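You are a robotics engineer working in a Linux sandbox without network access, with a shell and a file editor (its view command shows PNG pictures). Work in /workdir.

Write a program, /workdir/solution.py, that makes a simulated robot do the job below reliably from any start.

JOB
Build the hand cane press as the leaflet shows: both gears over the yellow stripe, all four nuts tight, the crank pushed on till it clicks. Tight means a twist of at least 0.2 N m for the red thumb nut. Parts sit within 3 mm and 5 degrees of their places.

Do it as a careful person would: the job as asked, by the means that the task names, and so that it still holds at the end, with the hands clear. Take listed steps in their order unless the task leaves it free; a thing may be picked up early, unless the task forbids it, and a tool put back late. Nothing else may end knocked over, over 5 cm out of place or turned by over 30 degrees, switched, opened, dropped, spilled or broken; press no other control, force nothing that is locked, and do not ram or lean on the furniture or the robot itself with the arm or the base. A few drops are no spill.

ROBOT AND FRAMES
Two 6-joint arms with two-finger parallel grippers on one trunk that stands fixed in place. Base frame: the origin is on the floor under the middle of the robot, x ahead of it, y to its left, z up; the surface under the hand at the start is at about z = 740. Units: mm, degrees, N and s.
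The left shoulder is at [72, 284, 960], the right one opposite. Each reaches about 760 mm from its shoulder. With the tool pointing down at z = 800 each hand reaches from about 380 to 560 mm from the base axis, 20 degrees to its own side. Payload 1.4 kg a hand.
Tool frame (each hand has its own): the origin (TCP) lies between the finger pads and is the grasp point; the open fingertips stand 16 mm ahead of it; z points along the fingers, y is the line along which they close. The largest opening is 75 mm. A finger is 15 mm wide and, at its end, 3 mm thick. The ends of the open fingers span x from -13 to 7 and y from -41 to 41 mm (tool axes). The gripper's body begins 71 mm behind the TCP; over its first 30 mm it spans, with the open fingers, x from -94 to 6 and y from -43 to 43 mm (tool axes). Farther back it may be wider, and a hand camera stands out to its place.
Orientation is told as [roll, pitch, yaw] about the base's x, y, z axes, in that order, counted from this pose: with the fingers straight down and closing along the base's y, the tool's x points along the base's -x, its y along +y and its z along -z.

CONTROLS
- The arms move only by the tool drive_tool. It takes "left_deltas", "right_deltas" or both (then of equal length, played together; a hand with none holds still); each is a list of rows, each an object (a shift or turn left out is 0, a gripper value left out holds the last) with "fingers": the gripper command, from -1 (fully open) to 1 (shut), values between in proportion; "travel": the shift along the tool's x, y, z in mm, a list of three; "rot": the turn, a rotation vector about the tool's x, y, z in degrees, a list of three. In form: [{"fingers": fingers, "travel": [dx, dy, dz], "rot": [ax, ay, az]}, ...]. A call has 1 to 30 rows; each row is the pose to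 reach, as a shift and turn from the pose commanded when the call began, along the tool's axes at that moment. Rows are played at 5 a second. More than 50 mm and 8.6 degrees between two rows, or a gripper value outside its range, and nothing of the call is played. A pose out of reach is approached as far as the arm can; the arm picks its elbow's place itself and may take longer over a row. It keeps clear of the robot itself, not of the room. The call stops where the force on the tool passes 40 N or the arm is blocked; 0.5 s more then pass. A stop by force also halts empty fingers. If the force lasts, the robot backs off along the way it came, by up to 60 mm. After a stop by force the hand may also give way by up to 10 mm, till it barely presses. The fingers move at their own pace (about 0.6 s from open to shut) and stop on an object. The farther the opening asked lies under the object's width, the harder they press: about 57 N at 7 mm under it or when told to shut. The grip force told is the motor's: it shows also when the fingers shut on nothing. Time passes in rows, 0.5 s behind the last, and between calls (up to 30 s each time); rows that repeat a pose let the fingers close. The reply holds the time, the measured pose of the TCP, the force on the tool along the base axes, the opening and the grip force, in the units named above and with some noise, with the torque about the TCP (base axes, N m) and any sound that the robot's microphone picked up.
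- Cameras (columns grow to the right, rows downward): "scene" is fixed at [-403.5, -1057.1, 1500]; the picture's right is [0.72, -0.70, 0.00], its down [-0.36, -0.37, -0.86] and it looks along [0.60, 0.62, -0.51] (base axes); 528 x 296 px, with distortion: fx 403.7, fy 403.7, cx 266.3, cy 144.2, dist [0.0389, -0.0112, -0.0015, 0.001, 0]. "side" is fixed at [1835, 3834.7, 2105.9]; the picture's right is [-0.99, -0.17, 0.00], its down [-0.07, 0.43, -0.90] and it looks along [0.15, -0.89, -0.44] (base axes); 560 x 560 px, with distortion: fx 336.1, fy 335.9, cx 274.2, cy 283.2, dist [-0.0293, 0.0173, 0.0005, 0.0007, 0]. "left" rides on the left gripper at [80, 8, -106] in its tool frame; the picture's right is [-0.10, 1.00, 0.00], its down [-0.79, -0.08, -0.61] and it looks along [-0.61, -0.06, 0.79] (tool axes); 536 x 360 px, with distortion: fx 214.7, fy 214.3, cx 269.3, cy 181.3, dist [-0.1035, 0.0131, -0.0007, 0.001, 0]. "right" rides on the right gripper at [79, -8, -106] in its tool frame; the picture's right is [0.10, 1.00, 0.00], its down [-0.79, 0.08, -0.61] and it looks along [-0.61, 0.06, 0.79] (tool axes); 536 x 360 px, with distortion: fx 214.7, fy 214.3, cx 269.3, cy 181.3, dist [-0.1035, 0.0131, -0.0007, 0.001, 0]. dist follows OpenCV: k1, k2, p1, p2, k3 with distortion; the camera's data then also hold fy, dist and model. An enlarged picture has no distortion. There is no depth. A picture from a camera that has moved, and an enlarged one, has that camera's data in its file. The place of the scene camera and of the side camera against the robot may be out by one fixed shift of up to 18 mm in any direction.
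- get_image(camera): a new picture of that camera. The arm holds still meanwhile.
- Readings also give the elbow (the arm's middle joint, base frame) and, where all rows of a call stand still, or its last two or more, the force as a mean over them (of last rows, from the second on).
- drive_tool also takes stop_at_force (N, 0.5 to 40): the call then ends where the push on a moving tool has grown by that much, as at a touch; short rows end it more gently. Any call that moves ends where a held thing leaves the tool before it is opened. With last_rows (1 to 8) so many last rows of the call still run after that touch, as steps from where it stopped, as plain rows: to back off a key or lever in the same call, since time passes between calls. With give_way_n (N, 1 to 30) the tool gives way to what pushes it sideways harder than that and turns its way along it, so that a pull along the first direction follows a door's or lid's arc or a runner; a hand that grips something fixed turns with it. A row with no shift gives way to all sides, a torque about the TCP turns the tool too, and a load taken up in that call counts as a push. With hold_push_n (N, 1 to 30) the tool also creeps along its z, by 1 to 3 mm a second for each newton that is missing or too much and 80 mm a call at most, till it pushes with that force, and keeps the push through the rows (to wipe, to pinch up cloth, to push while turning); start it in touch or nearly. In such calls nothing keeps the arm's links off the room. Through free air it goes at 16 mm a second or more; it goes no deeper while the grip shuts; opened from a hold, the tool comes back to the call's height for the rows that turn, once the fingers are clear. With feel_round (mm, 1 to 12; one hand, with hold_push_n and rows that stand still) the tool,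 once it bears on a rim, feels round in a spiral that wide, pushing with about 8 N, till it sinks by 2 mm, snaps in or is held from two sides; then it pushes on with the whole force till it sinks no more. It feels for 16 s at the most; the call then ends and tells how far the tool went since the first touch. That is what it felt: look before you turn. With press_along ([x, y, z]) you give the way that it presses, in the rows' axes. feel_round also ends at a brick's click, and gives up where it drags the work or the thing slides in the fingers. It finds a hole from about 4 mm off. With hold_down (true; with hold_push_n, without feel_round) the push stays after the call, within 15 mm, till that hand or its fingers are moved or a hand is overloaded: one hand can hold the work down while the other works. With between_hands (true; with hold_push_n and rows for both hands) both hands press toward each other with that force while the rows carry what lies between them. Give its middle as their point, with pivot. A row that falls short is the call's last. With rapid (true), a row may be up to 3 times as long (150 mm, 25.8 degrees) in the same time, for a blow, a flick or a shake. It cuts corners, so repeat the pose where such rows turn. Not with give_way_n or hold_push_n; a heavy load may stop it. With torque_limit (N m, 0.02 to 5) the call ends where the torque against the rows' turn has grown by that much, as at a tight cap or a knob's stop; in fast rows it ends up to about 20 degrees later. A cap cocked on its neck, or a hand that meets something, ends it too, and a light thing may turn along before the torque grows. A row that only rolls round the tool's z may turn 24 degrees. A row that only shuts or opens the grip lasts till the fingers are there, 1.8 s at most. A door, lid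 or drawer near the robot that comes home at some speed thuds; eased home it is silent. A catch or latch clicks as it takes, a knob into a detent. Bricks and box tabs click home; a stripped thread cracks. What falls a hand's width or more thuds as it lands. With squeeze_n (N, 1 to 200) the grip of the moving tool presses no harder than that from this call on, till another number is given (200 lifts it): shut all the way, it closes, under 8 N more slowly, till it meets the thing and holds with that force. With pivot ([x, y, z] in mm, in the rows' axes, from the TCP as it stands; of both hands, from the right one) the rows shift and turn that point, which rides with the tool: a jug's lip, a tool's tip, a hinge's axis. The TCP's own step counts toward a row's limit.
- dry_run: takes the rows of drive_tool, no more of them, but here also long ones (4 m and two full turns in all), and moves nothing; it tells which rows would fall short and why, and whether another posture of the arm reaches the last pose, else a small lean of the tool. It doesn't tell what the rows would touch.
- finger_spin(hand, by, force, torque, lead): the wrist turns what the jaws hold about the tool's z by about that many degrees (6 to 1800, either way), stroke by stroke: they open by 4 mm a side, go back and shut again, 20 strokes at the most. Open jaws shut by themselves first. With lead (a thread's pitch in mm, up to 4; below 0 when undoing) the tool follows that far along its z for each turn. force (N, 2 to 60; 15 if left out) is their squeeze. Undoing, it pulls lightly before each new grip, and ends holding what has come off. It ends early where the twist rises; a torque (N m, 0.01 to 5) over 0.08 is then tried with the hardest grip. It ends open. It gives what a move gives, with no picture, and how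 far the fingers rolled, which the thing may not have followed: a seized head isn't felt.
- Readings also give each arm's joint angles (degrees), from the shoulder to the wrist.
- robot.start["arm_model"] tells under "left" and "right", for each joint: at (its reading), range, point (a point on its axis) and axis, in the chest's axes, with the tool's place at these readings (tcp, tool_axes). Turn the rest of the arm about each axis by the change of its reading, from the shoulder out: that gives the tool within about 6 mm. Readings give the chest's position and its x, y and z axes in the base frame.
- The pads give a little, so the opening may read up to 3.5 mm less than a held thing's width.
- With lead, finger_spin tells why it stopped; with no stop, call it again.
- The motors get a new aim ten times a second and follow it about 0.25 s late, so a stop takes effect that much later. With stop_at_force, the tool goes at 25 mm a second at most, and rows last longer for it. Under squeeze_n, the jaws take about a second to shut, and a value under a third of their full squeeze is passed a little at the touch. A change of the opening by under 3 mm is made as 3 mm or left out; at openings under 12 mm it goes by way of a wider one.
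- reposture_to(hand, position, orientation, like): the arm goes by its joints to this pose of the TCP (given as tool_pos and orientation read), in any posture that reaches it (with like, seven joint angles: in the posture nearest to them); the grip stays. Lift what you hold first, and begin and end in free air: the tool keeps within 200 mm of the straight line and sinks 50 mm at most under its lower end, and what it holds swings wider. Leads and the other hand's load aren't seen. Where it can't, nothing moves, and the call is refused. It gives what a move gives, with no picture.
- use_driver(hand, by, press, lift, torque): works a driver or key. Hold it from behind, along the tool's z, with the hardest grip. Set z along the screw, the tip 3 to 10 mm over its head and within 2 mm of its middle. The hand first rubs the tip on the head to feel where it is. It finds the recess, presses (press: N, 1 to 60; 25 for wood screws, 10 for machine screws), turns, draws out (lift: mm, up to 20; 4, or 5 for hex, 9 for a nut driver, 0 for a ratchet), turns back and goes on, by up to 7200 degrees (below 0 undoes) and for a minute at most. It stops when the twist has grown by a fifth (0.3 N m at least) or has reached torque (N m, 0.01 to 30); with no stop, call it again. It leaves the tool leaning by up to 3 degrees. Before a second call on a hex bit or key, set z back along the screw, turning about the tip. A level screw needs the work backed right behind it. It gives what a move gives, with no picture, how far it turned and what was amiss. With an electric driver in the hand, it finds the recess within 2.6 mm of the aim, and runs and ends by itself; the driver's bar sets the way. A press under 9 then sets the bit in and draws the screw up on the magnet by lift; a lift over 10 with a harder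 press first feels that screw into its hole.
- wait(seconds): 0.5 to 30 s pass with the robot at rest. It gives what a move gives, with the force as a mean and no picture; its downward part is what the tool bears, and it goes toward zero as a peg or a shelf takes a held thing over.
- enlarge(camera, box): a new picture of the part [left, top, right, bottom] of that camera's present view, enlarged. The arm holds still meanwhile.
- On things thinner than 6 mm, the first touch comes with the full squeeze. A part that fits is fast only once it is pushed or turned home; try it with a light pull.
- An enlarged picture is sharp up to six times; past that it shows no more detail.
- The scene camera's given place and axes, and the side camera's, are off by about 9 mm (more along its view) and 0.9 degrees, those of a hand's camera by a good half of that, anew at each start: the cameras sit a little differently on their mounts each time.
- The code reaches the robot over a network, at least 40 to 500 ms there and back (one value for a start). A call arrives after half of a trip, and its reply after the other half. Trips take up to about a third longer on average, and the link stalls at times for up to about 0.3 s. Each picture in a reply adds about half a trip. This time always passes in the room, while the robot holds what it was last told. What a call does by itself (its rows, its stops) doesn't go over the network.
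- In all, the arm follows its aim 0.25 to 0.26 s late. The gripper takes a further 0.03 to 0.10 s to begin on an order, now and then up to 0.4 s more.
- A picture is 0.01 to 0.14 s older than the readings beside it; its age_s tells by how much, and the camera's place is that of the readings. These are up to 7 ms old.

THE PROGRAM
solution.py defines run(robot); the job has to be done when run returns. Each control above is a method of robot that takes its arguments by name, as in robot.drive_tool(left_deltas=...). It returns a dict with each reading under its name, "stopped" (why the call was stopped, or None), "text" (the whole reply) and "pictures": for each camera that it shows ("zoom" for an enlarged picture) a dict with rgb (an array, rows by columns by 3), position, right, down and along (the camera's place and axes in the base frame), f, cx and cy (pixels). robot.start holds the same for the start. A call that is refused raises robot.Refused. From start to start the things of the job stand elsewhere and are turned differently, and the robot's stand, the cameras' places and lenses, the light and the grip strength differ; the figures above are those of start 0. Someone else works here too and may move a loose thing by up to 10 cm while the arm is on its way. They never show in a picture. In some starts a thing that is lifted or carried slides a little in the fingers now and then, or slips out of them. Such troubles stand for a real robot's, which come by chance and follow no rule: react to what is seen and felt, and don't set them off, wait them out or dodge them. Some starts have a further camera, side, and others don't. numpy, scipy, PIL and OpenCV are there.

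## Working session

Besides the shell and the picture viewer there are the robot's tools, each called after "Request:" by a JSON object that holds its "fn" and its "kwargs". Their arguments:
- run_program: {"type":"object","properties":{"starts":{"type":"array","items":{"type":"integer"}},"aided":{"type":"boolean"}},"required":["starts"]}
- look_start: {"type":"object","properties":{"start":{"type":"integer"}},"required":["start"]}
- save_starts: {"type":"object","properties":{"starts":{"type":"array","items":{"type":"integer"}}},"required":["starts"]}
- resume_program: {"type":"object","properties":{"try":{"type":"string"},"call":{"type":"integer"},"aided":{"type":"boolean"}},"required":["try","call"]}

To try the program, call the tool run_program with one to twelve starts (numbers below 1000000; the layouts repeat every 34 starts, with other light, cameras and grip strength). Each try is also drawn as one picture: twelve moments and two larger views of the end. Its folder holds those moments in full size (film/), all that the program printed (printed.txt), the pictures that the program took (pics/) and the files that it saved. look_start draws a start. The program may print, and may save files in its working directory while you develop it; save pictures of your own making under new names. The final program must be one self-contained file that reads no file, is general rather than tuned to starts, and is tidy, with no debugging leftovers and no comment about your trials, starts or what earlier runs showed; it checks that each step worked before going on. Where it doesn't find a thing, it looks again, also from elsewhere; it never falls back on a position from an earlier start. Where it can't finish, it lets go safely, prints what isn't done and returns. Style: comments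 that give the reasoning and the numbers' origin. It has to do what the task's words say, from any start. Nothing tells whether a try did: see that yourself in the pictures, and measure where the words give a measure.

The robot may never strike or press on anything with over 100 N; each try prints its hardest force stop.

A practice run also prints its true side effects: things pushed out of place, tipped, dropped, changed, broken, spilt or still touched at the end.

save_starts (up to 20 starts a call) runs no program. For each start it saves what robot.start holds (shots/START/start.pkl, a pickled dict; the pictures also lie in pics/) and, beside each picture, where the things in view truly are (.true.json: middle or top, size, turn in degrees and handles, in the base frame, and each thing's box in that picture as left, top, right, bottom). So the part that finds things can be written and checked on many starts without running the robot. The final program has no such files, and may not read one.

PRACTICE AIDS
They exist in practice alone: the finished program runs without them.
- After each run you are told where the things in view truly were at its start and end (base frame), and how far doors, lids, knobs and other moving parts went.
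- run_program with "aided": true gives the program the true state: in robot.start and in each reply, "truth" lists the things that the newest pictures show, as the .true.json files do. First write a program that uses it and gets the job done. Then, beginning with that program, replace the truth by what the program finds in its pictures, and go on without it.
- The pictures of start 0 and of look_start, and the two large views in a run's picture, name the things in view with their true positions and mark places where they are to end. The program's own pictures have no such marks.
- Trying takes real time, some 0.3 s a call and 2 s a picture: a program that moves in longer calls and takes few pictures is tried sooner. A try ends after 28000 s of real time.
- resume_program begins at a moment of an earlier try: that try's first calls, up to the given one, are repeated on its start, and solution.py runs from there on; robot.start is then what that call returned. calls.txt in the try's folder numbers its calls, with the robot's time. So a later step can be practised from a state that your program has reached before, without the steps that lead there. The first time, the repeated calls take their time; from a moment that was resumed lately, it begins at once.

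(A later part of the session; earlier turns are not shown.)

```bash
cd /workdir; for s in 34 102; do echo == $s; grep -E "BED|STEP|MISHAP|TRUTH" runs/043_start$s/log.txt | cut -c1-220 | head -80; done
```

```text
== 34
 201       STEP [-3.2  2.4 34.9] [0.7 0.4 0.1]
 201       TRUTH [432.0, -243.0] -135.00 juice[-1,4,36]y0t1 white[146,76,35]y25t0 black[144,-53,21]y-47t0
 203       STEP [-2.9  2.1 34.9] [0.6 0.4 0. ]
 203       TRUTH [432.0, -243.0] -135.00 juice[-2,5,36]y0t1 white[146,76,35]y25t0 black[144,-53,21]y-47t0
 205       STEP [-3.4  1.2 35.1] [0.4 0.5 0.2]
 205       TRUTH [432.0, -243.0] -135.00 juice[-1,4,36]y0t1 white[146,76,35]y25t0 black[144,-53,21]y-47t0
 207       STEP [-3.  -0.7 35.1] [-0.2  0.5  0.1]
 207       TRUTH [432.0, -243.0] -135.00 juice[-1,3,36]y0t1 white[146,76,35]y25t0 black[144,-53,21]y-47t0
 209       STEP [-2.8 -2.4 35.3] [-0.6  0.5  0.1]
 209       TRUTH [432.0, -243.0] -135.00 juice[-1,1,36]y0t1 white[146,76,35]y25t0 black[144,-53,21]y-47t0
 211       STEP [-2.7 -3.9 35.3] [-1.1  0.5  0.1]
 211       TRUTH [432.0, -243.0] -135.00 juice[-2,1,36]y0t1 white[146,76,35]y25t0 black[144,-53,21]y-47t0
 213       STEP [-2.8 -4.5 35.4] [-1.2  0.7  0.2]
 213       TRUTH [432.0, -243.0] -135.00 juice[-2,-1,36]y0t1 white[146,76,35]y25t0 black[144,-53,21]y-47t0
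 215       STEP [-2.7 -5.4 35.2] [-1.6  0.6  0.1]
 215       TRUTH [432.0, -243.0] -135.00 juice[-1,-1,37]y0t1 white[146,76,35]y25t0 black[144,-53,21]y-47t0
 217       STEP [-2.6 -6.8 35.5] [-2.   0.6  0.1]
 217       TRUTH [432.0, -243.0] -135.00 juice[-2,-2,37]y0t2 white[146,76,35]y25t0 black[144,-53,21]y-47t0
 219       STEP [-2.8 -7.9 35.8] [-2.3  0.8  0.1]
 219       TRUTH [432.0, -243.0] -135.00 juice[-2,-4,37]y0t2 white[146,76,35]y25t0 black[144,-53,21]y-47t0
 221       STEP [-2.5 -7.8 35.7] [-2.3  0.8  0.8]
 221       TRUTH [432.0, -243.0] -135.00 juice[-2,-4,37]y0t2 white[146,76,35]y25t0 black[144,-53,21]y-47t0
 223       STEP [-2.4 -7.6 35.7] [-2.1  0.7 -0.8]
 223       TRUTH [432.0, -243.0] -135.00 juice[-2,-4,37]y-1t2 white[146,76,35]y25t0 black[144,-53,21]y-47t0
 225       STEP [-2.7 -7.5 35.8] [-2.2  1.   0. ]
 225       TRUTH [432.0, -243.0] -135.00 juice[-2,-4,37]y0t2 white[146,76,35]y25t0 black[144,-53,21]y-47t0
 227       STEP [-2.8 -5.4 35.4] [-1.6  0.9 -0. ]
 227       TRUTH [432.0, -243.0] -135.00 juice[-2,-2,36]y0t1 white[146,76,35]y25t0 black[144,-53,21]y-47t0
 229       STEP [-2.3 -2.3 35.2] [-0.7  0.7  1. ]
 229       TRUTH [432.0, -243.0] -135.00 juice[-1,0,36]y1t1 white[146,76,35]y25t0 black[144,-53,21]y-47t0
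 231       STEP [-2.4 -2.3 35.2] [-0.7  0.5 -1.1]
 231       TRUTH [432.0, -243.0] -135.00 juice[-1,1,36]y-1t1 white[146,76,35]y25t0 black[144,-53,21]y-47t0
 233       STEP [-3.1 -1.  34.9] [-0.3  0.8  0. ]
 233       TRUTH [432.0, -243.0] -135.00 juice[-2,2,36]y0t0 white[146,76,35]y25t0 black[144,-53,21]y-47t0
 235       STEP [-3.  -0.3 34.8] [-0.3  0.7 -0. ]
 235       TRUTH [432.0, -243.0] -135.00 juice[-2,2,36]y0t0 white[146,76,35]y25t0 black[144,-53,21]y-47t0
 237       STEP [-2.8  1.6 34.5] [0.3 0.5 1.1]
 237       TRUTH [432.0, -243.0] -135.00 juice[-1,4,36]y1t1 white[146,76,35]y25t0 black[144,-53,21]y-47t0
 239       STEP [-3.   2.8 34.6] [ 0.6  0.5 -1.1]
 239       TRUTH [432.0, -243.0] -135.00 juice[-1,6,36]y-1t1 white[146,76,35]y25t0 black[144,-53,21]y-47t0
 241       STEP [-3.5  2.9 34.4] [0.6 0.6 0. ]
 241       TRUTH [432.0, -243.0] -135.00 juice[-1,6,35]y0t1 white[146,76,35]y25t0 black[144,-53,21]y-47t0
 243       STEP [-3.3  3.2 34.3] [0.7 0.6 0. ]
 243       TRUTH [432.0, -243.0] -135.00 juice[-2,6,35]y0t1 white[146,76,35]y25t0 black[144,-53,21]y-47t0
 245       STEP [-2.8  5.6 34.2] [1.2 0.5 1.1]
 245       TRUTH [432.0, -243.0] -135.00 juice[-1,8,35]y1t2 white[146,76,35]y25t0 black[144,-53,21]y-47t0
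 247       STEP [-2.8  6.  34.2] [ 1.3  0.4 -1. ]
 247       TRUTH [432.0, -243.0] -135.00 juice[-1,8,35]y-1t2 white[146,76,35]y25t0 black[144,-53,21]y-47t0
 249       STEP [-3.2  6.8 33.8] [ 1.4  0.6 -0. ]
 249       TRUTH [432.0, -243.0] -135.00 juice[-2,9,35]y0t2 white[146,76,35]y25t0 black[144,-53,21]y-47t0
 251       STEP [-2.8  7.6 33.6] [ 1.6  0.5 -0.1]
 251       TRUTH [432.0, -243.0] -135.00 juice[-2,9,35]y0t2 white[146,76,35]y25t0 black[144,-53,21]y-47t0
 253       STEP [-2.9  7.7 34. ] [1.7 0.4 0.8]
 253       TRUTH [432.0, -243.0] -135.00 juice[-1,10,35]y1t2 white[146,76,35]y25t0 black[144,-53,21]y-47t0
 255       STEP [-3.   7.6 33.8] [ 1.8  0.4 -1.1]
 255       TRUTH [432.0, -243.0] -135.00 juice[-1,10,35]y-1t2 white[146,76,35]y25t0 black[144,-53,21]y-47t0
 257       STEP [-3.3  5.2 33.9] [ 1.1  0.5 -0.1]
 257       TRUTH [432.0, -243.0] -135.00 juice[-1,8,35]y0t1 white[146,76,35]y25t0 black[144,-53,21]y-47t0
 259       STEP [-3.4  4.3 33.7] [ 0.7  0.7 -0. ]
 259       TRUTH [432.0, -243.0] -135.00 juice[-2,8,35]y0t1 white[146,76,35]y25t0 black[144,-53,21]y-47t0
 261       STEP [-3.2  3.9 34. ] [0.6 0.6 0.8]
 261       TRUTH [432.0, -243.0] -135.00 juice[-1,7,35]y0t1 white[146,76,35]y25t0 black[144,-53,21]y-47t0
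 263       STEP [-2.4  2.7 34.1] [ 0.2  0.4 -1.3]
 263       TRUTH [432.0, -243.0] -135.00 juice[-1,6,35]y-2t1 white[146,76,35]y25t0 black[144,-53,21]y-47t0
 265       STEP [-3.1  1.2 34.3] [-0.3  0.6 -0. ]
 265       TRUTH [432.0, -243.0] -135.00 juice[-2,5,35]y0t0 white[146,76,35]y25t0 black[144,-53,21]y-47t0
 267       STEP [-3.3  0.5 34.1] [-0.6  0.6  0. ]
 267       TRUTH [432.0, -243.0] -135.00 juice[-1,4,35]y0t0 white[146,76,35]y25t0 black[144,-53,21]y-47t0
 269       STEP [-2.8 -0.6 34.2] [-0.8  0.8  0.8]
 269       TRUTH [432.0, -243.0] -135.00 juice[-2,4,35]y1t0 white[146,76,35]y25t0 black[144,-53,21]y-47t0
 271       STEP [-2.3 -1.9 34.5] [-1.1  0.7 -1.3]
 271       TRUTH [432.0, -243.0] -135.00 juice[-1,3,35]y-1t1 white[146,76,35]y25t0 black[144,-53,21]y-47t0
 273       STEP [-3.  -3.5 34.6] [-1.5  0.8  0. ]
 273       TRUTH [432.0, -243.0] -135.00 juice[-2,1,36]y0t1 white[146,76,35]y25t0 black[144,-53,21]y-47t0
 275       STEP [-3.  -3.5 34.5] [-1.6  0.9 -0. ]
 275       TRUTH [432.0, -243.0] -135.00 juice[-2,1,36]y0t1 white[146,76,35]y25t0 black[144,-53,21]y-47t0
 277       STEP [-2.6 -3.8 34.6] [-1.7  1.   1. ]
 277       TRUTH [432.0, -243.0] -135.00 juice[-1,0,36]y1t1 white[146,76,35]y25t0 black[144,-53,21]y-47t0
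 279       STEP [-2.2 -5.7 34.9] [-2.1  0.9 -1.5]
 279       TRUTH [432.0, -243.0] -135.00 juice[-1,-1,36]y-2t2 white[146,76,35]y25t0 black[144,-53,21]y-47t0
== 102
 182       STEP [-2.2  2.7 36. ] [ 0.7  0.3 -0. ]
 182       TRUTH [438.0, -250.0] -138.00 juice[-2,3,37]y1t2 white[141,75,35]y28t0 black[146,-55,21]y-44t0
 184       STEP [-2.6  1.9 35.5] [0.7 0.5 0. ]
 184       TRUTH [438.0, -250.0] -138.00 juice[-2,3,37]y1t2 white[141,75,35]y28t0 black[146,-55,21]y-44t0
 186       STEP [-2.7  1.1 35.6] [0.5 0.4 0.1]
 186       TRUTH [438.0, -250.0] -138.00 juice[-2,3,37]y1t2 white[141,75,35]y28t0 black[146,-55,21]y-44t0
 188       STEP [-2.2  0.2 35.5] [0.3 0.5 0. ]
 188       TRUTH [438.0, -250.0] -138.00 juice[-2,3,37]y0t2 white[141,75,35]y28t0 black[146,-55,21]y-44t0
 190       STEP [-2.4 -2.1 35.5] [-0.2  0.4  0.1]
 190       TRUTH [438.0, -250.0] -138.00 juice[-1,1,37]y0t1 white[141,75,35]y28t0 black[146,-55,21]y-44t0
 192       STEP [-2.4 -2.4 35.6] [-0.3  0.4  0.1]
 192       TRUTH [438.0, -250.0] -138.00 juice[-2,1,37]y0t1 white[141,75,35]y28t0 black[146,-55,21]y-44t0
 194       STEP [-2.3 -4.8 36. ] [-1.   0.5  0.1]
 194       TRUTH [438.0, -250.0] -138.00 juice[-1,-1,37]y0t1 white[141,75,35]y28t0 black[146,-55,21]y-44t0
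 196       STEP [-2.3 -6.2 36. ] [-1.5  0.6  0.1]
 196       TRUTH [438.0, -250.0] -138.00 juice[-1,-3,38]y0t0 white[141,75,35]y28t0 black[146,-55,21]y-44t0
 198       STEP [-2.5 -7.3 36. ] [-1.8  0.6  0.1]
 198       TRUTH [438.0, -250.0] -138.00 juice[-2,-4,38]y0t0 white[141,75,35]y28t0 black[146,-55,21]y-44t0
 200       STEP [-2.5 -8.  36.3] [-1.9  0.6  0.1]
 200       TRUTH [438.0, -250.0] -138.00 juice[-2,-5,38]y0t0 white[141,75,35]y28t0 black[146,-55,21]y-44t0
 202       STEP [-1.9 -7.7 36.3] [-1.9  0.5  1.1]
 202       TRUTH [438.0, -250.0] -138.00 juice[-1,-4,38]y1t0 white[141,75,35]y28t0 black[146,-55,21]y-44t0
 204       STEP [-2.2 -7.9 36.1] [-1.9  0.6 -0.5]
 204       TRUTH [438.0, -250.0] -138.00 juice[-2,-5,38]y0t0 white[141,75,35]y28t0 black[146,-55,21]y-44t0
 206       STEP [-2.5 -7.7 36.2] [-1.9  0.8  0.2]
 206       TRUTH [438.0, -250.0] -138.00 juice[-2,-5,38]y1t0 white[141,75,35]y28t0 black[146,-55,21]y-44t0
 208       STEP [-2.9 -6.4 36.2] [-1.5  0.9  0.1]
 208       TRUTH [438.0, -250.0] -138.00 juice[-1,-4,38]y0t0 white[141,75,35]y28t0 black[146,-55,21]y-44t0
 210       STEP [-2.1 -2.6 36.1] [-0.6  0.6  1.4]
 210       TRUTH [438.0, -250.0] -138.00 juice[-1,-1,37]y2t1 white[141,75,35]y28t0 black[146,-55,21]y-44t0
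 212       STEP [-2.3 -1.7 35.8] [-0.3  0.8 -0.8]
 212       TRUTH [438.0, -250.0] -138.00 juice[-2,-1,37]y0t1 white[141,75,35]y28t0 black[146,-55,21]y-44t0
 214       STEP [-2.8 -2.  35.5] [-0.2  0.8  0.1]
 214       TRUTH [438.0, -250.0] -138.00 juice[-2,-1,37]y1t1 white[141,75,35]y28t0 black[146,-55,21]y-44t0
 216       STEP [-2.4 -0.6 35.6] [0.  0.7 0.1]
 216       TRUTH [438.0, -250.0] -138.00 juice[-2,1,37]y1t1 white[141,75,35]y28t0 black[146,-55,21]y-44t0
 218       STEP [-2.1  1.2 35.3] [0.5 0.4 1.2]
 218       TRUTH [438.0, -250.0] -138.00 juice[-1,2,37]y2t2 white[141,75,35]y28t0 black[146,-55,21]y-44t0
 220       STEP [-1.8  2.2 35.6] [ 0.7  0.5 -0.8]
 220       TRUTH [438.0, -250.0] -138.00 juice[-2,3,37]y0t2 white[141,75,35]y28t0 black[146,-55,21]y-44t0
 222       STEP [-2.2  3.2 35.5] [ 0.9  0.7 -0.1]
 222       TRUTH [438.0, -250.0] -138.00 juice[-2,3,37]y1t2 white[141,75,35]y28t0 black[146,-55,21]y-44t0
 224       STEP [-2.2  3.7 35.3] [ 1.1  0.7 -0. ]
 224       TRUTH [438.0, -250.0] -138.00 juice[-2,4,37]y1t2 white[141,75,35]y28t0 black[146,-55,21]y-44t0
 226       STEP [-1.5  5.3 35.7] [1.4 0.4 1.3]
 226       TRUTH [438.0, -250.0] -138.00 juice[-1,5,37]y2t3 white[141,75,35]y28t0 black[146,-55,21]y-44t0
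 228       STEP [-1.9  5.9 35.6] [ 1.6  0.5 -0.8]
 228       TRUTH [438.0, -250.0] -138.00 juice[-2,6,37]y0t3 white[141,75,35]y28t0 black[146,-55,21]y-44t0
 230       STEP [-2.1  6.9 35.2] [ 1.8  0.5 -0.2]
 230       TRUTH [438.0, -250.0] -138.00 juice[-2,7,37]y0t3 white[141,75,35]y28t0 black[146,-55,21]y-44t0
 232       STEP [-2.   7.5 35.2] [ 1.9  0.4 -0.1]
 232       TRUTH [438.0, -250.0] -138.00 juice[-2,7,37]y1t3 white[141,75,35]y28t0 black[146,-55,21]y-44t0
 234       STEP [-1.5  8.4 35.1] [2.2 0.4 1.1]
 234       TRUTH [438.0, -250.0] -138.00 juice[0,8,36]y2t4 white[141,75,35]y28t0 black[146,-55,21]y-44t0
 236       STEP [-2.1  7.7 35.1] [ 2.   0.5 -0.8]
 236       TRUTH [438.0, -250.0] -138.00 juice[-2,8,36]y0t3 white[141,75,35]y28t0 black[146,-55,21]y-44t0
 238       STEP [-2.5  5.9 35. ] [ 1.6  0.6 -0. ]
 238       TRUTH [438.0, -250.0] -138.00 juice[-2,7,36]y1t3 white[141,75,35]y28t0 black[146,-55,21]y-44t0
 240       STEP [-3.3  4.4 35.3] [1.5 0.7 0. ]
 240       TRUTH [438.0, -250.0] -138.00 juice[-2,7,36]y0t3 white[141,75,35]y28t0 black[146,-55,21]y-44t0
 242       STEP [-2.3  3.6 34.9] [1.  0.5 1.1]
 242       TRUTH [438.0, -250.0] -138.00 juice[-2,6,36]y2t3 white[141,75,35]y28t0 black[146,-55,21]y-44t0
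 244       STEP [-2.4  1.4 35.5] [ 0.5  0.6 -0.8]
 244       TRUTH [438.0, -250.0] -138.00 juice[-2,4,37]y0t2 white[141,75,35]y28t0 black[146,-55,21]y-44t0
 246       STEP [-3.1  0.8 35.3] [0.3 0.7 0. ]
 246       TRUTH [438.0, -250.0] -138.00 juice[-2,3,37]y0t2 white[141,75,35]y28t0 black[146,-55,21]y-44t0
 248       STEP [-2.7  0.6 35.5] [0.1 0.7 0. ]
 248       TRUTH [438.0, -250.0] -138.00 juice[-2,3,37]y0t2 white[141,75,35]y28t0 black[146,-55,21]y-44t0
 250       STEP [-2.  -0.2 35.5] [-0.   0.6  1.3]
 250       TRUTH [438.0, -250.0] -138.00 juice[-1,2,37]y2t2 white[141,75,35]y28t0 black[146,-55,21]y-44t0
 252       STEP [-2.7 -1.8 35.4] [-0.4  0.8 -0.6]
 252       TRUTH [438.0, -250.0] -138.00 juice[-1,1,37]y0t1 white[141,75,35]y28t0 black[146,-55,21]y-44t0
 254       STEP [-2.8 -2.9 35.5] [-0.7  0.9  0.1]
 254       TRUTH [438.0, -250.0] -138.00 juice[-1,0,37]y1t1 white[141,75,35]y28t0 black[146,-55,21]y-44t0
 256       STEP [-2.8 -3.6 35.6] [-0.9  0.8  0.1]
 256       TRUTH [438.0, -250.0] -138.00 juice[-2,-1,37]y1t1 white[141,75,35]y28t0 black[146,-55,21]y-44t0
 258       STEP [-2.1 -3.9 35.7] [-1.   0.6  0.9]
 258       TRUTH [438.0, -250.0] -138.00 juice[-1,0,37]y1t1 white[141,75,35]y28t0 black[146,-55,21]y-44t0
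 260       STEP [-2.1 -4.9 36. ] [-1.3  0.6 -0.6]
 260       TRUTH [438.0, -250.0] -138.00 juice[-1,-1,37]y0t0 white[141,75,35]y28t0 black[146,-55,21]y-44t0
```

```bash
cd /workdir; cat src/95_job*; cat exp/r9.py
```

```text
# ----------------------------------------------------------------------------
# Building the press
# ----------------------------------------------------------------------------
PITCH = 1.25         # of the studs' thread (M8)
LOOSE_NUT = 8.5      # a nut slips down to this height above its seat before the thread begins
TIGHT = 0.45         # N m: the 0.2 that is asked, up to 0.2 that the wrist's friction adds to the reading, and a margin
# Where to try again after a snag, in mm: along the camera's line of sight, which it judges worst; across it;
# and at the part's rim, by swinging it between the pads and by twisting it about its way.
PECKS = ((0, 0, 0, 0), (2, 0, 0, 0), (-2, 0, 0, 0), (0, 1.5, 0, 0), (0, -1.5, 0, 0), (0, 0, 3, 0), (0, 0, -3, 0), (4, 0, 0, 0),
         (-4, 0, 0, 0), (0, 0, 0, 2.5), (0, 0, 0, -2.5), (2, 3, 0, 0), (-2, -3, 0, 0), (-2, 3, 0, 0), (2, -3, 0, 0))


class Stroke:
    """How a nut is turned: by the hand, and with the tilt, that give the longest stroke."""

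    def __init__(self, world, place):
        options = [(world.strokes(side, place, grip), side, grip, tilt) for side in world.hands for tilt in range(-40, 41, 5)
                   for grip, _, _ in [next(pinches((0, 0, 2), Y_AXIS, -UP, 26, [tilt], [9]))]]
        spans, side, self.grip, _ = max(options, key=lambda option: min(option[0].max(), 200) - abs(option[3]))
        self.hand, self.place, self.span = world.hands[side], place, min(spans.max(), 200)
        if self.span < 30:
            raise Unfinished('neither hand can turn a nut')
        self.first = 5 * (spans.argmax() + (spans.max() - self.span) // 10)
        self.height = LOOSE_NUT      # of the nut above its seat
        self.nut = world.press @ shift(z=LOOSE_NUT) @ place.pose      # as it shows from the start of the stroke
        self.skew = np.zeros(6)      # how the arm's errors seem to shift it on the way to the stroke's end

    def nut_at(self, share):
        return nudge(self.nut, share * self.skew)

    def tool(self, share, above=0):
        return shift(z=above) @ self.nut_at(share) @ turn('z', -self.first - share * self.span) @ self.grip

    def aims(self, start, end, pace, above=0):
        """From one share of the stroke to another, at so many degrees a row."""
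        shares = np.linspace(start, end, int(abs(end - start) * self.span / pace) + 2)
        return list(joints(self.hand.side, np.array([self.tool(share, above) for share in shares])))

    def count(self, share):
        """Notes that the nut has been turned by this share of a stroke."""
        turns = share * self.span / 360
        self.place.turns += turns
        self.height, self.nut = self.height - PITCH * turns, shift(z=-PITCH * turns) @ self.nut


class Builder(Handler):
    def __init__(self, robot):
        super().__init__(robot)
        self.steps, self.frame_moved, self.doubts = leaflet(), False, []

    def end_costs(self, kind, press=None):
        """For each side, what each grip on a kind of part costs for fitting it in any of its open places."""
        places = [place for step in self.steps for place in step if place.kind is kind and place.part is None]
        return {side: np.min([self.world.place_costs(side, place, self.world.press if press is None else press)[0]
                              for place in places], axis=0) for side in self.hands}

    def fetch(self, places):
        """Gets a part into a hand, in a grip that suits one of the places.

        Returns the hand, that place and how far above it the hand must let go.
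        """
        world, kind = self.world, places[0].kind
        plans = {side: np.array([world.place_costs(side, place, world.press) for place in places]) for side in self.hands}
        ends = {side: plan[:, 0].min(0) for side, plan in plans.items()}
        if min(cost.min() for cost in ends.values()) == np.inf:
            raise Unfinished(f'neither hand can reach the place of the {kind.name}')
        for n in range(12):
            loose = [p for p in world.parts if p.kind is kind and not p.fitted]
            if not loose:
                if not self.look_round(again=False) and not self.look_round(again=True):
                    break
                continue
            later = {side: ends[side].min(1) + kind.grip_costs for side in ends}
            direct = {(p, side): (world.pick_costs(side, p, later[side])[0].min(1) + later[side]).min()
                      for p in loose for side in ends}
            part, side = min(direct, key=direct.get)
            # A second grip after a stop on the way is better than one poor grip, unless such stops haven't helped.
            poor = direct[part, side] > 15 if n < 4 else direct[part, side] == np.inf
            if poor and any(self.topple(p) or self.move(p, ends, worth=direct[part, side] - 2) for p in loose):
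                continue
            if direct[part, side] < np.inf:
                grip = self.take(part, side, ends[side])
                if grip:
                    costs, drops = plans[side][:, :, grip[0], grip[1]].T
                    return self.hands[side], places[costs.argmin()], drops[costs.argmin()]
            elif not any(self.unblock(p, self.end_costs) for p in loose):
                world.parts.remove(part)      # it may have been mistaken
                self.search(part.middle)
        raise Unfinished(f'no {kind.name} could be taken up')

    def sight(self, hand, press, mm=5):
        """Where the frame is seen from here, which is all that counts. It is expected within so many mm."""
        picture = hand.look(apply(press, FRAME.corners), 5)
        if hand.part:
            picture.screens.append((hand.part.kind.shape, hand.tool @ hand.held, 1.5))
        T, score, edges = self.fit_frame(picture, press, mm, (14, 9, 6, 4, 3))
        if edges.count < (150 if score < self.FRAME_MET else 50):
            return press      # the hand or its load hides too much of it
        if score < self.FRAME_MET:
            turned = np.array([press @ turn('z', a) for a in range(-24, 25, 4)])
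            for start in guesses(picture, FRAME, 'green', turned, 0.5, 3, 0.04):
                other, rival, _ = self.fit_frame(picture, self.fit_frame(picture, start, 20, (24, 16, 10))[0], 5, (9, 6, 4, 3))
                if rival > score + 0.04:
                    T, score = other, rival
        # Up to about 13 mm and 3 degrees, the arm's own errors explain a difference.
        moved = gap(self.world.press, T)
        moved = max(norm(moved[:2]) / 13, abs(moved[5]) / 3)
        self.frame_moved |= score < 0.42 or moved > 1
        if score < 0.42 or moved > 2:
            raise Mishap('the frame is not where it was')
        return T

    def line_up(self, hand, place, T, press):
        """Brings the held part to pose T (press axes) by sight. Returns the frame as seen."""
        for _ in range(4):
            press = self.sight(hand, press, 2.5)
            if not self.check_hold(hand, press) and hand.opening < 4:
                raise Mishap('the fingers are empty')
            self.check_way(hand, place)
            tool = press @ T @ inv(hand.held)
            step = gap(hand.tool, tool)
            near = norm(step[:3]) < 5 and norm(step[3:]) < 2.5
            if not near and not hand.glide(tool, 10):
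                raise Mishap('the hand ran into something')
            hand.settle(tool, 1.2, 1 + 2 * near)
            if near:
                break
        return press

    def advance(self, hand, start, end):
        """Takes the held part from one pose to another, in stages so short that a snag does no harm."""
        way = unit(end[:3, 3] - start[:3, 3])
        for T in line(start, end, 11, 6):
            if not hand.glide(T @ inv(hand.held), 4):
                return False
            for force in (2, 4, None):
                if gap(hand.tool @ hand.held, T)[:3] @ way < 3.5:
                    break
                if force is None:
                    return False
                hand.rattle(T @ inv(hand.held), force * way)
        return hand.part.kind not in (NUT, CRANK) or self.caught(hand, way)

    def caught(self, hand, way):
        """Whether a nut has come over its stud, or the crank over its shaft: it then can't be swayed aside."""
        hand.rattle(hand.tool, 3 * way)
        tool, stands = hand.tool, []
        for y in (8, -8, 0):
            hand.rattle(tool @ shift(y=y), np.zeros(3), (1.5, -1.5, 1, -1, 0))
            stands.append(apply(inv(tool), hand.tool[:3, 3])[1])
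        return np.ptp(stands) < 10

    def check_way(self, hand, place):
        """How far above its place the part must be let go, as it lies in the fingers now."""
        cost, drop = self.world.place_costs(hand.side, place, self.world.press, hand)
        if cost == np.inf:
            raise Mishap(f'the {place.kind.name} has slid too far in the fingers')
        return drop.item()

    def insert(self, hand, place, drop):
        """Brings the held part along its way. Returns the frame as last seen."""
        world, kind = self.world, place.kind
        self.check_way(hand, place)
        if not self.travel(hand, joints(hand.side, world.press @ place.way[0] @ inv(hand.held))):
            raise Mishap('the arm was stopped on its way')
        press = self.sight(hand, world.press)
        self.check_hold(hand, press)
        drop = max(drop, self.check_way(hand, place))
        # A nut slips 6 mm on to its stud before the thread begins; the crank's catch is some way down its socket;
        # the pan may meet the rails.
        short = {NUT: shift(z=LOOSE_NUT - 1), CRANK: shift(x=9), STRAINER: shift(z=2), PAN: shift(z=5)}.get(kind, shift(z=drop))
        corners = [*place.way, short @ place.pose]
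        for k, (here, there) in enumerate(zip(corners, corners[1:])):
            hand.retreat.append(press @ here @ inv(hand.held))
            if k < min(place.stations):
                hand.glide(press @ there @ inv(hand.held), 8)
                continue
            way, tool = unit(there[:3, 3] - here[:3, 3]), inv(press) @ hand.tool
            across = unit(np.cross(way, apply(tool, hand.mount[:3, 3]) - here[:3, 3]))
            for peck in PECKS:
                aside = np.r_[np.dot(peck[:2], [np.cross(way, across), across]),
                              np.degrees(np.dot(peck[2:], [tool[:3, 1], way])) / max(kind.shape.radius, 30)]
                press = self.line_up(hand, place, nudge(here, aside), press)
                if self.advance(hand, press @ nudge(here, aside), press @ nudge(there, aside)):
                    break
                if kind in BLOCKS and gap(press @ place.pose, hand.tool @ hand.held)[2] < place.drop + 3:
                    break      # it is well between the posts; the hand has come down on them
                hand.glide(press @ here @ inv(hand.held), 8)
            else:
                raise Mishap(f'the {kind.name} would not go in')
        return press

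    def bed(self, hand, place, press):
        """Presses the held part down lightly and rocks it sideways, so that it finds the bottom of its seat."""
        tool = press @ place.pose @ inv(hand.held)
        hand.weight, hand.push = 0.0, -3 * UP
        rocks = [nudge(tool, np.r_[mm * press[:3, 1], 0, 0, 0]) for mm in (0, 4, 4, -4, -4, 2, -2, 0)]
        hand.play([q + k * SHAKE for q, k in zip(joints(hand.side, np.array(rocks)), FADING)])

    def bed_pan(self, hand, place, press):
        """Slides the pan slowly across the rails, which are 6 mm high, till it drops between them."""
        seat, hand.weight, force = press @ place.pose, 0.0, 0.0
        for k, y in enumerate(np.r_[0:-8:-1, -8:8, 8:-8:-1]):
            hand.rattle(seat @ turn('z', (0, 0, 1.5, -1.5)[k % 4] * (k > 7)) @ inv(hand.held), force * seat[:3, 1] - 3 * UP)
            _, aside, height = (inv(seat) @ hand.tool @ hand.held)[:3, 3]
            if height < 3:
                return hand.rattle(seat @ inv(hand.held), -2 * UP)
            force = np.clip(force + 0.25 * (y - aside), -8, 8)      # the wrist yields some 2.5 mm for each N
        raise Mishap('the pan does not drop between the rails')

    def push_on(self, hand, place, press):
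        """Pushes the crank along the shaft, harder each time, till it clicks."""
        tool = press @ shift(x=3) @ place.pose @ inv(hand.held)
        for force in range(6, 39, 4):
            hand.rattle(tool, -force * press[:3, 0], (0, 1.5, -1.5, 1.5, -1.5, 0))
            if hand.clicked:
                return hand.rattle(tool, -force * press[:3, 0], (0, 1, -1, 0))      # to be sure that it is quite home
        raise Mishap('the crank did not click')

    def put_in(self, places):
        """Fetches a part, puts it in one of the places and leaves it there. Returns the hand and that place."""
        hand, place, drop = self.fetch(places)
        part, kind, hand.clicked = hand.part, place.kind, False
        press = self.insert(hand, place, drop)
        if kind is CRANK:
            self.push_on(hand, place, press)
        elif kind in BLOCKS:      # pushed outward, they leave the rollers 2 mm of room at each end instead of none
            hand.rattle(hand.tool, 1.5 * np.sign(place.pose[0, 3]) * press[:3, 0])
        elif kind is STRAINER:      # no seat centres it, so it is let go just above the pan's floor
            hand.settle(press @ shift(z=2) @ place.pose @ inv(hand.held), 0.8)
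        elif kind is PAN:
            self.bed_pan(hand, place, press)
        elif kind is not NUT:
            self.bed(hand, place, press)
        self.let_go(hand, 3)
        part.fitted, part.pose, place.part = True, place.pose, part
        if kind is CRANK:      # its weight swings it down
            part.pose, hand.retreat = shift(*place.pose[:3, 3]), [hand.tool @ shift(z=-50)]
        else:
            hand.retreat = [T for T in hand.retreat if T[2, 3] > hand.tool[2, 3] + 20] + [lifted(hand.tool, 20)]
        hand.back_out()
        return hand, place

    def undo(self, place, T=None):
        """Counts a place as empty again. Its part is loose at T (press axes), or lost."""
        part, place.part, place.turns = place.part, None, 0.0
        if T is None:
            self.world.parts.remove(part)
        else:
            part.fitted, part.pose = False, self.world.press @ T
        return part

    def check_place(self, hand, place):
        """Looks whether a part sits in its place, from other sides too if it is hidden or seems not to."""
        world, kind, seat, astray, clearly = self.world, place.kind, place.part.pose, [], 0
        middle = apply(world.press @ seat, kind.shape.middle)
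        front = np.degrees(np.arctan2(world.press[1, 1], world.press[0, 1]))
        for view in (None, (45, 45), (0, 35), (75, 50)):
            q = view and self.viewpoint(hand, middle, 230, front - view[0] * hand.side, view[1], 0, 22)
            if view and (q is None or not self.travel(hand, q, WIDEST)):
                continue
            press = self.sight(hand, world.press)
            picture, screens = hand.look(apply(press @ seat, kind.shape.probes), 15), world.screens(place.part, press)
            score, share, T = best_fit(picture, kind, [press @ seat], springs(2.5, 2.5), 4, screens)
            if score < FAIR_FIT:      # it may hang higher up
                higher = [press @ shift(z=z) @ seat for z in (5, 10, 16)]
                score, share, T = best_fit(picture, kind, higher, springs(3, 5), 4, screens)
            if score > FAIR_FIT and share > 0.25:
                off = gap(seat, inv(press) @ T)
                # The crank has clicked home and may still swing, so it only has to be there.
                if kind is CRANK or norm(off[:3]) < 2.8 and norm(off[3:]) < 4.5:
                    return
                astray.append(inv(press) @ T)
                clearly += score > GOOD_FIT - 0.03 and (norm(off[:3]) > 4 or norm(off[3:]) > 5)
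                if clearly > 1:      # a poorer view that fits by chance must not outvote them
                    break
        for one, other in itertools.combinations(astray, 2):
            if norm(gap(one, other)[:3]) < 3:      # two views agree
                self.undo(place, nudge(one, gap(one, other) / 2))
                raise Mishap(f'the {kind.name} sits askew')
        # If it doesn't lie beside the press either, it can only be in there.
        part = self.undo(place)
        if len(astray) < 2 and self.search(world.press[:3, 3]):
            raise Mishap(f'the {kind.name} has fallen out')
        world.parts.append(part)
        place.part = part
        self.doubts.append(kind.name)

    # -- nuts --------------------------------------------------------------------
    def see_nut(self, stroke, end):
        """Looks from the start (0) or the end (1) of the stroke where the nut is, and how far above its seat."""
        hand, place, expected = stroke.hand, stroke.place, stroke.nut_at(end)
        seat = self.sight(hand, expected @ inv(place.pose) @ shift(z=-stroke.height), 2.5) @ place.pose
        picture = hand.look(apply(expected, NUT.shape.probes), 16)
        nut = seat @ shift(z=stroke.height)
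        starts = [nut, expected] + guesses(picture, NUT.shape, NUT.colour, expected[None], 1.0, 1, 0.06)
        score, _, T = best_fit(picture, NUT, starts, springs(6, 2), 4)
        if score > FAIR_FIT:
            # Along the line of sight the frame's place and the nut's agree least, so that way counts little.
            ray, up = unit(T[:3, 3] - picture.eye), seat[:3, 2]
            weights = up - 0.96 * (up @ ray) * ray
            nut[:3, 3], stroke.height = T[:3, 3], weights @ (T - seat)[:3, 3] / (weights @ up)
        elif max(sample(picture.colour(NUT.colour), picture.project(apply(T, NUT.shape.skin))[0][None]).mean()
                 for T in starts) < 0.25:      # a nut that merely leans on the stud's tip fits badly, but its red shows
            self.undo(place)
            raise Mishap('a nut has come off its stud')
        if end:
            stroke.skew = gap(stroke.nut, nut)
        else:
            stroke.nut = nut

    @staticmethod
    def come_down(stroke):
        """Near its limits the wrist stays short of its aim; without a halt just above the nut, a finger would land on it."""
        stroke.hand.settle(stroke.tool(0, 18), 3, 2)
        stroke.hand.glide(stroke.tool(0), 8)

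    def grip_nut(self, stroke):
        """Takes the nut at the start of a stroke, with a grip so light that it would slip before it strained the thread."""
        hand = stroke.hand
        for _ in range(4):
            hand.settle(stroke.tool(0), 3, 2, FADING[2:])
            hand.grip(0, 18)
            if 22.5 < hand.opening < 28:
                return
            hand.grip(42)
            hand.glide(shift(z=25) @ hand.tool, 10)
            self.see_nut(stroke, 0)
            self.come_down(stroke)
        self.frame_moved = True
        raise Mishap('the fingers missed the nut on its stud')

    def tighten(self, hand, path, stud):
        """Turns a seated nut slowly with a hard grip, then by small steps; False if it still turns on."""
        hand.grip(0, 45)
        if hand.play(path, torque_limit=0.3):
            return False
        # The wrist yields about 6 degrees for each N m. Only at rest is the reading sure.
        for lead in np.arange(3, 6, 0.25):
            hand.play([joints(hand.side, stud @ turn('z', -lead) @ inv(stud) @ hand.tool)] * 3)
            if hand.reading('ft_torque')[2] > TIGHT:
                return True
        return False

    def screw_down(self, place):
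        """Runs a nut down stroke by stroke and tightens it."""
        stroke = Stroke(self.world, place)
        hand, span, blocked = stroke.hand, stroke.span, 0      # blocked: how many strokes in a row the twist has ended
        if not self.travel(hand, stroke.aims(0, 0, 20, 27)[0], 42):
            raise Mishap('the arm was stopped on its way')
        for end in (0, 1):
            self.see_nut(stroke, end)
            hand.play(hand.led(stroke.aims(end, 1 - end, 8, 27)))
        try:
            self.come_down(stroke)
            for n in range(int(14 * 360 / span)):      # it takes 7 turns
                if n % 4 == 0 or stroke.height < 2.5 or blocked:
                    self.see_nut(stroke, 0)
                self.grip_nut(stroke)
                # The height may be seen 4 mm too great or more, so repeated stops and the turns made count too.
                seated = blocked and stroke.height < 3 * min(blocked, 2) or blocked > 2 and place.turns > 5
                seated |= place.turns > 8 and stroke.height < 3      # the light grip may slip before the twist ends a stroke
                near = blocked or place.turns > 5.8 or stroke.height < 1.2 + PITCH * span / 360
                if seated and self.tighten(hand, stroke.aims(0, min(0.5, 50 / span), 1.7), stroke.nut):
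                    return
                hand.push = -4 * UP * (n < 2)      # till the thread has caught, the hand could lift the nut off
                path = stroke.aims(0, 1, 5 if near else 14)
                free = seated or hand.play(path, torque_limit=0.15 if near else 0.3, rapid=not near)
                turned = np.argmin(norm(np.array(path) - hand.q)) / (len(path) - 1)
                stroke.count(turned)
                blocked, hand.push = 0 if free else blocked + 1, np.zeros(3)
                if n < 2 or seated:
                    hand.relax()
                hand.grip(42)
                if n == 0 and free:
                    self.see_nut(stroke, 1)
                back = hand.led(stroke.aims(turned, 0, 20))
                hand.play(back + back[-1:], rapid=True)
            raise Mishap('a nut does not get tight')
        finally:
            hand.relax()
            hand.grip(42)
            hand.glide(shift(z=30) @ hand.tool, 10)

    # -- the whole job -------------------------------------------------------------
    def fit_one(self, places):
        """Fits one more part of a step, or finishes the one that is in its place already."""
        begun = [(self.hands[-1], place) for place in places if place.part and not place.done]
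        hand, place = begun[0] if begun else self.put_in([place for place in places if not place.part])
        if place.kind is NUT:
            self.screw_down(place)
        else:
            self.check_place(hand, place)
        place.done = True

    def attempt(self, step, *arguments):
        """Does a step; after a mishap, gets the hands clear and empty and tries again."""
        for n in range(7):
            try:
                self.empty_hands()
                if self.frame_moved or n == 3:
                    self.review_frame()
                    self.frame_moved = False
                    self.draw_near(self.end_costs, 45)
                return step(*arguments)
            except (Mishap, self.robot.Refused) as mishap:
                trouble = str(mishap)
        raise Unfinished(trouble)

    def left_to_do(self):
        return [step[0].kind.name for step in self.steps for _ in range(step[0].kind.count - sum(place.done for place in step))]

    def build(self):
        self.get_bearings()
        self.survey()
        self.attempt(self.draw_near, self.end_costs)
        for step in self.steps:
            for _ in range(step[0].kind.count):
                self.attempt(self.fit_one, step)

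    def stand_clear(self):
        """Leaves the hands empty and drawn in, high above the table."""
        for _ in range(2):
            with contextlib.suppress(Mishap, Unfinished, self.robot.Refused):
                self.empty_hands()
        for hand in self.hands.values():
            with contextlib.suppress(Mishap, self.robot.Refused):
                self.arch(hand, folded(hand.side, 20))


def run(robot):
    builder = Builder(robot)
    try:
        builder.build()
    except (Unfinished, Mishap, robot.Refused) as trouble:
        print(f'Stopped, as {trouble}. Not done: {", ".join(builder.left_to_do())}.')
    builder.stand_clear()
    if builder.doubts:
        print(f'Put in, but not clearly seen in place: {", ".join(builder.doubts)}.')
def trial_bed(job):
    real=job.bed_pan; state=[]; rattle=Hand.rattle
    def told(s,*a,**k):
        rattle(s,*a,**k)
        if STATE.get('each') is not None:
            s.look(); T=inv(STATE['each'])@s.tool@s.held; log('STEP',T[:3,3],rotvec(T[:3,:3])); truth()
    Hand.rattle=told
    def bed(hand,place,press):
        at=lambda P,z: P@shift(z=z)@place.pose@inv(hand.held)
        for n,(how,dy,yaw) in enumerate((('slide',0,0),('feel',0,0),('slide',4,0),('feel',4,0),('slide',-4,0),('feel',-4,0),('slide',3,2.5),('slide',-1,0))):
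            bad=press@shift(y=dy)@turn('z',yaw); hand.weight=PAN.weight
            if n:
                hand.glide(shift(z=12)@hand.tool,8); hand.settle(at(bad,12),1.2,2); hand.glide(at(bad,5),4)
            c=STATE['calls']
            if how=='slide':
                STATE['each']=press if n==0 and hand.side<0 else None
                try: real(hand,place,bad)
                except Mishap: pass
                STATE['each']=None
            else:
                hand.relax()
                r=job.robot.drive_tool(**{hand.name+'_deltas':[{}]*3},hold_push_n=6,feel_round=6,press_along=(-hand.tool[2,:3]).tolist())
                hand.take(r,hand.command); hand.resync()
            c=STATE['calls']-c
            hand.look(); T=inv(press)@hand.tool@hand.held; log('BED',how,dy,yaw,'calls',c,T[:3,3],rotvec(T[:3,:3])); truth()
    job.bed_pan=bed
@guarded
def run(robot):
    job=Builder(robot); JOB[:]=[job]
    job.get_bearings(); job.survey()
    job.attempt(job.draw_near,job.end_costs)
    trial_bed(job); job.attempt(job.fit_one,job.steps[0]); truth()
    job.stand_clear()
```

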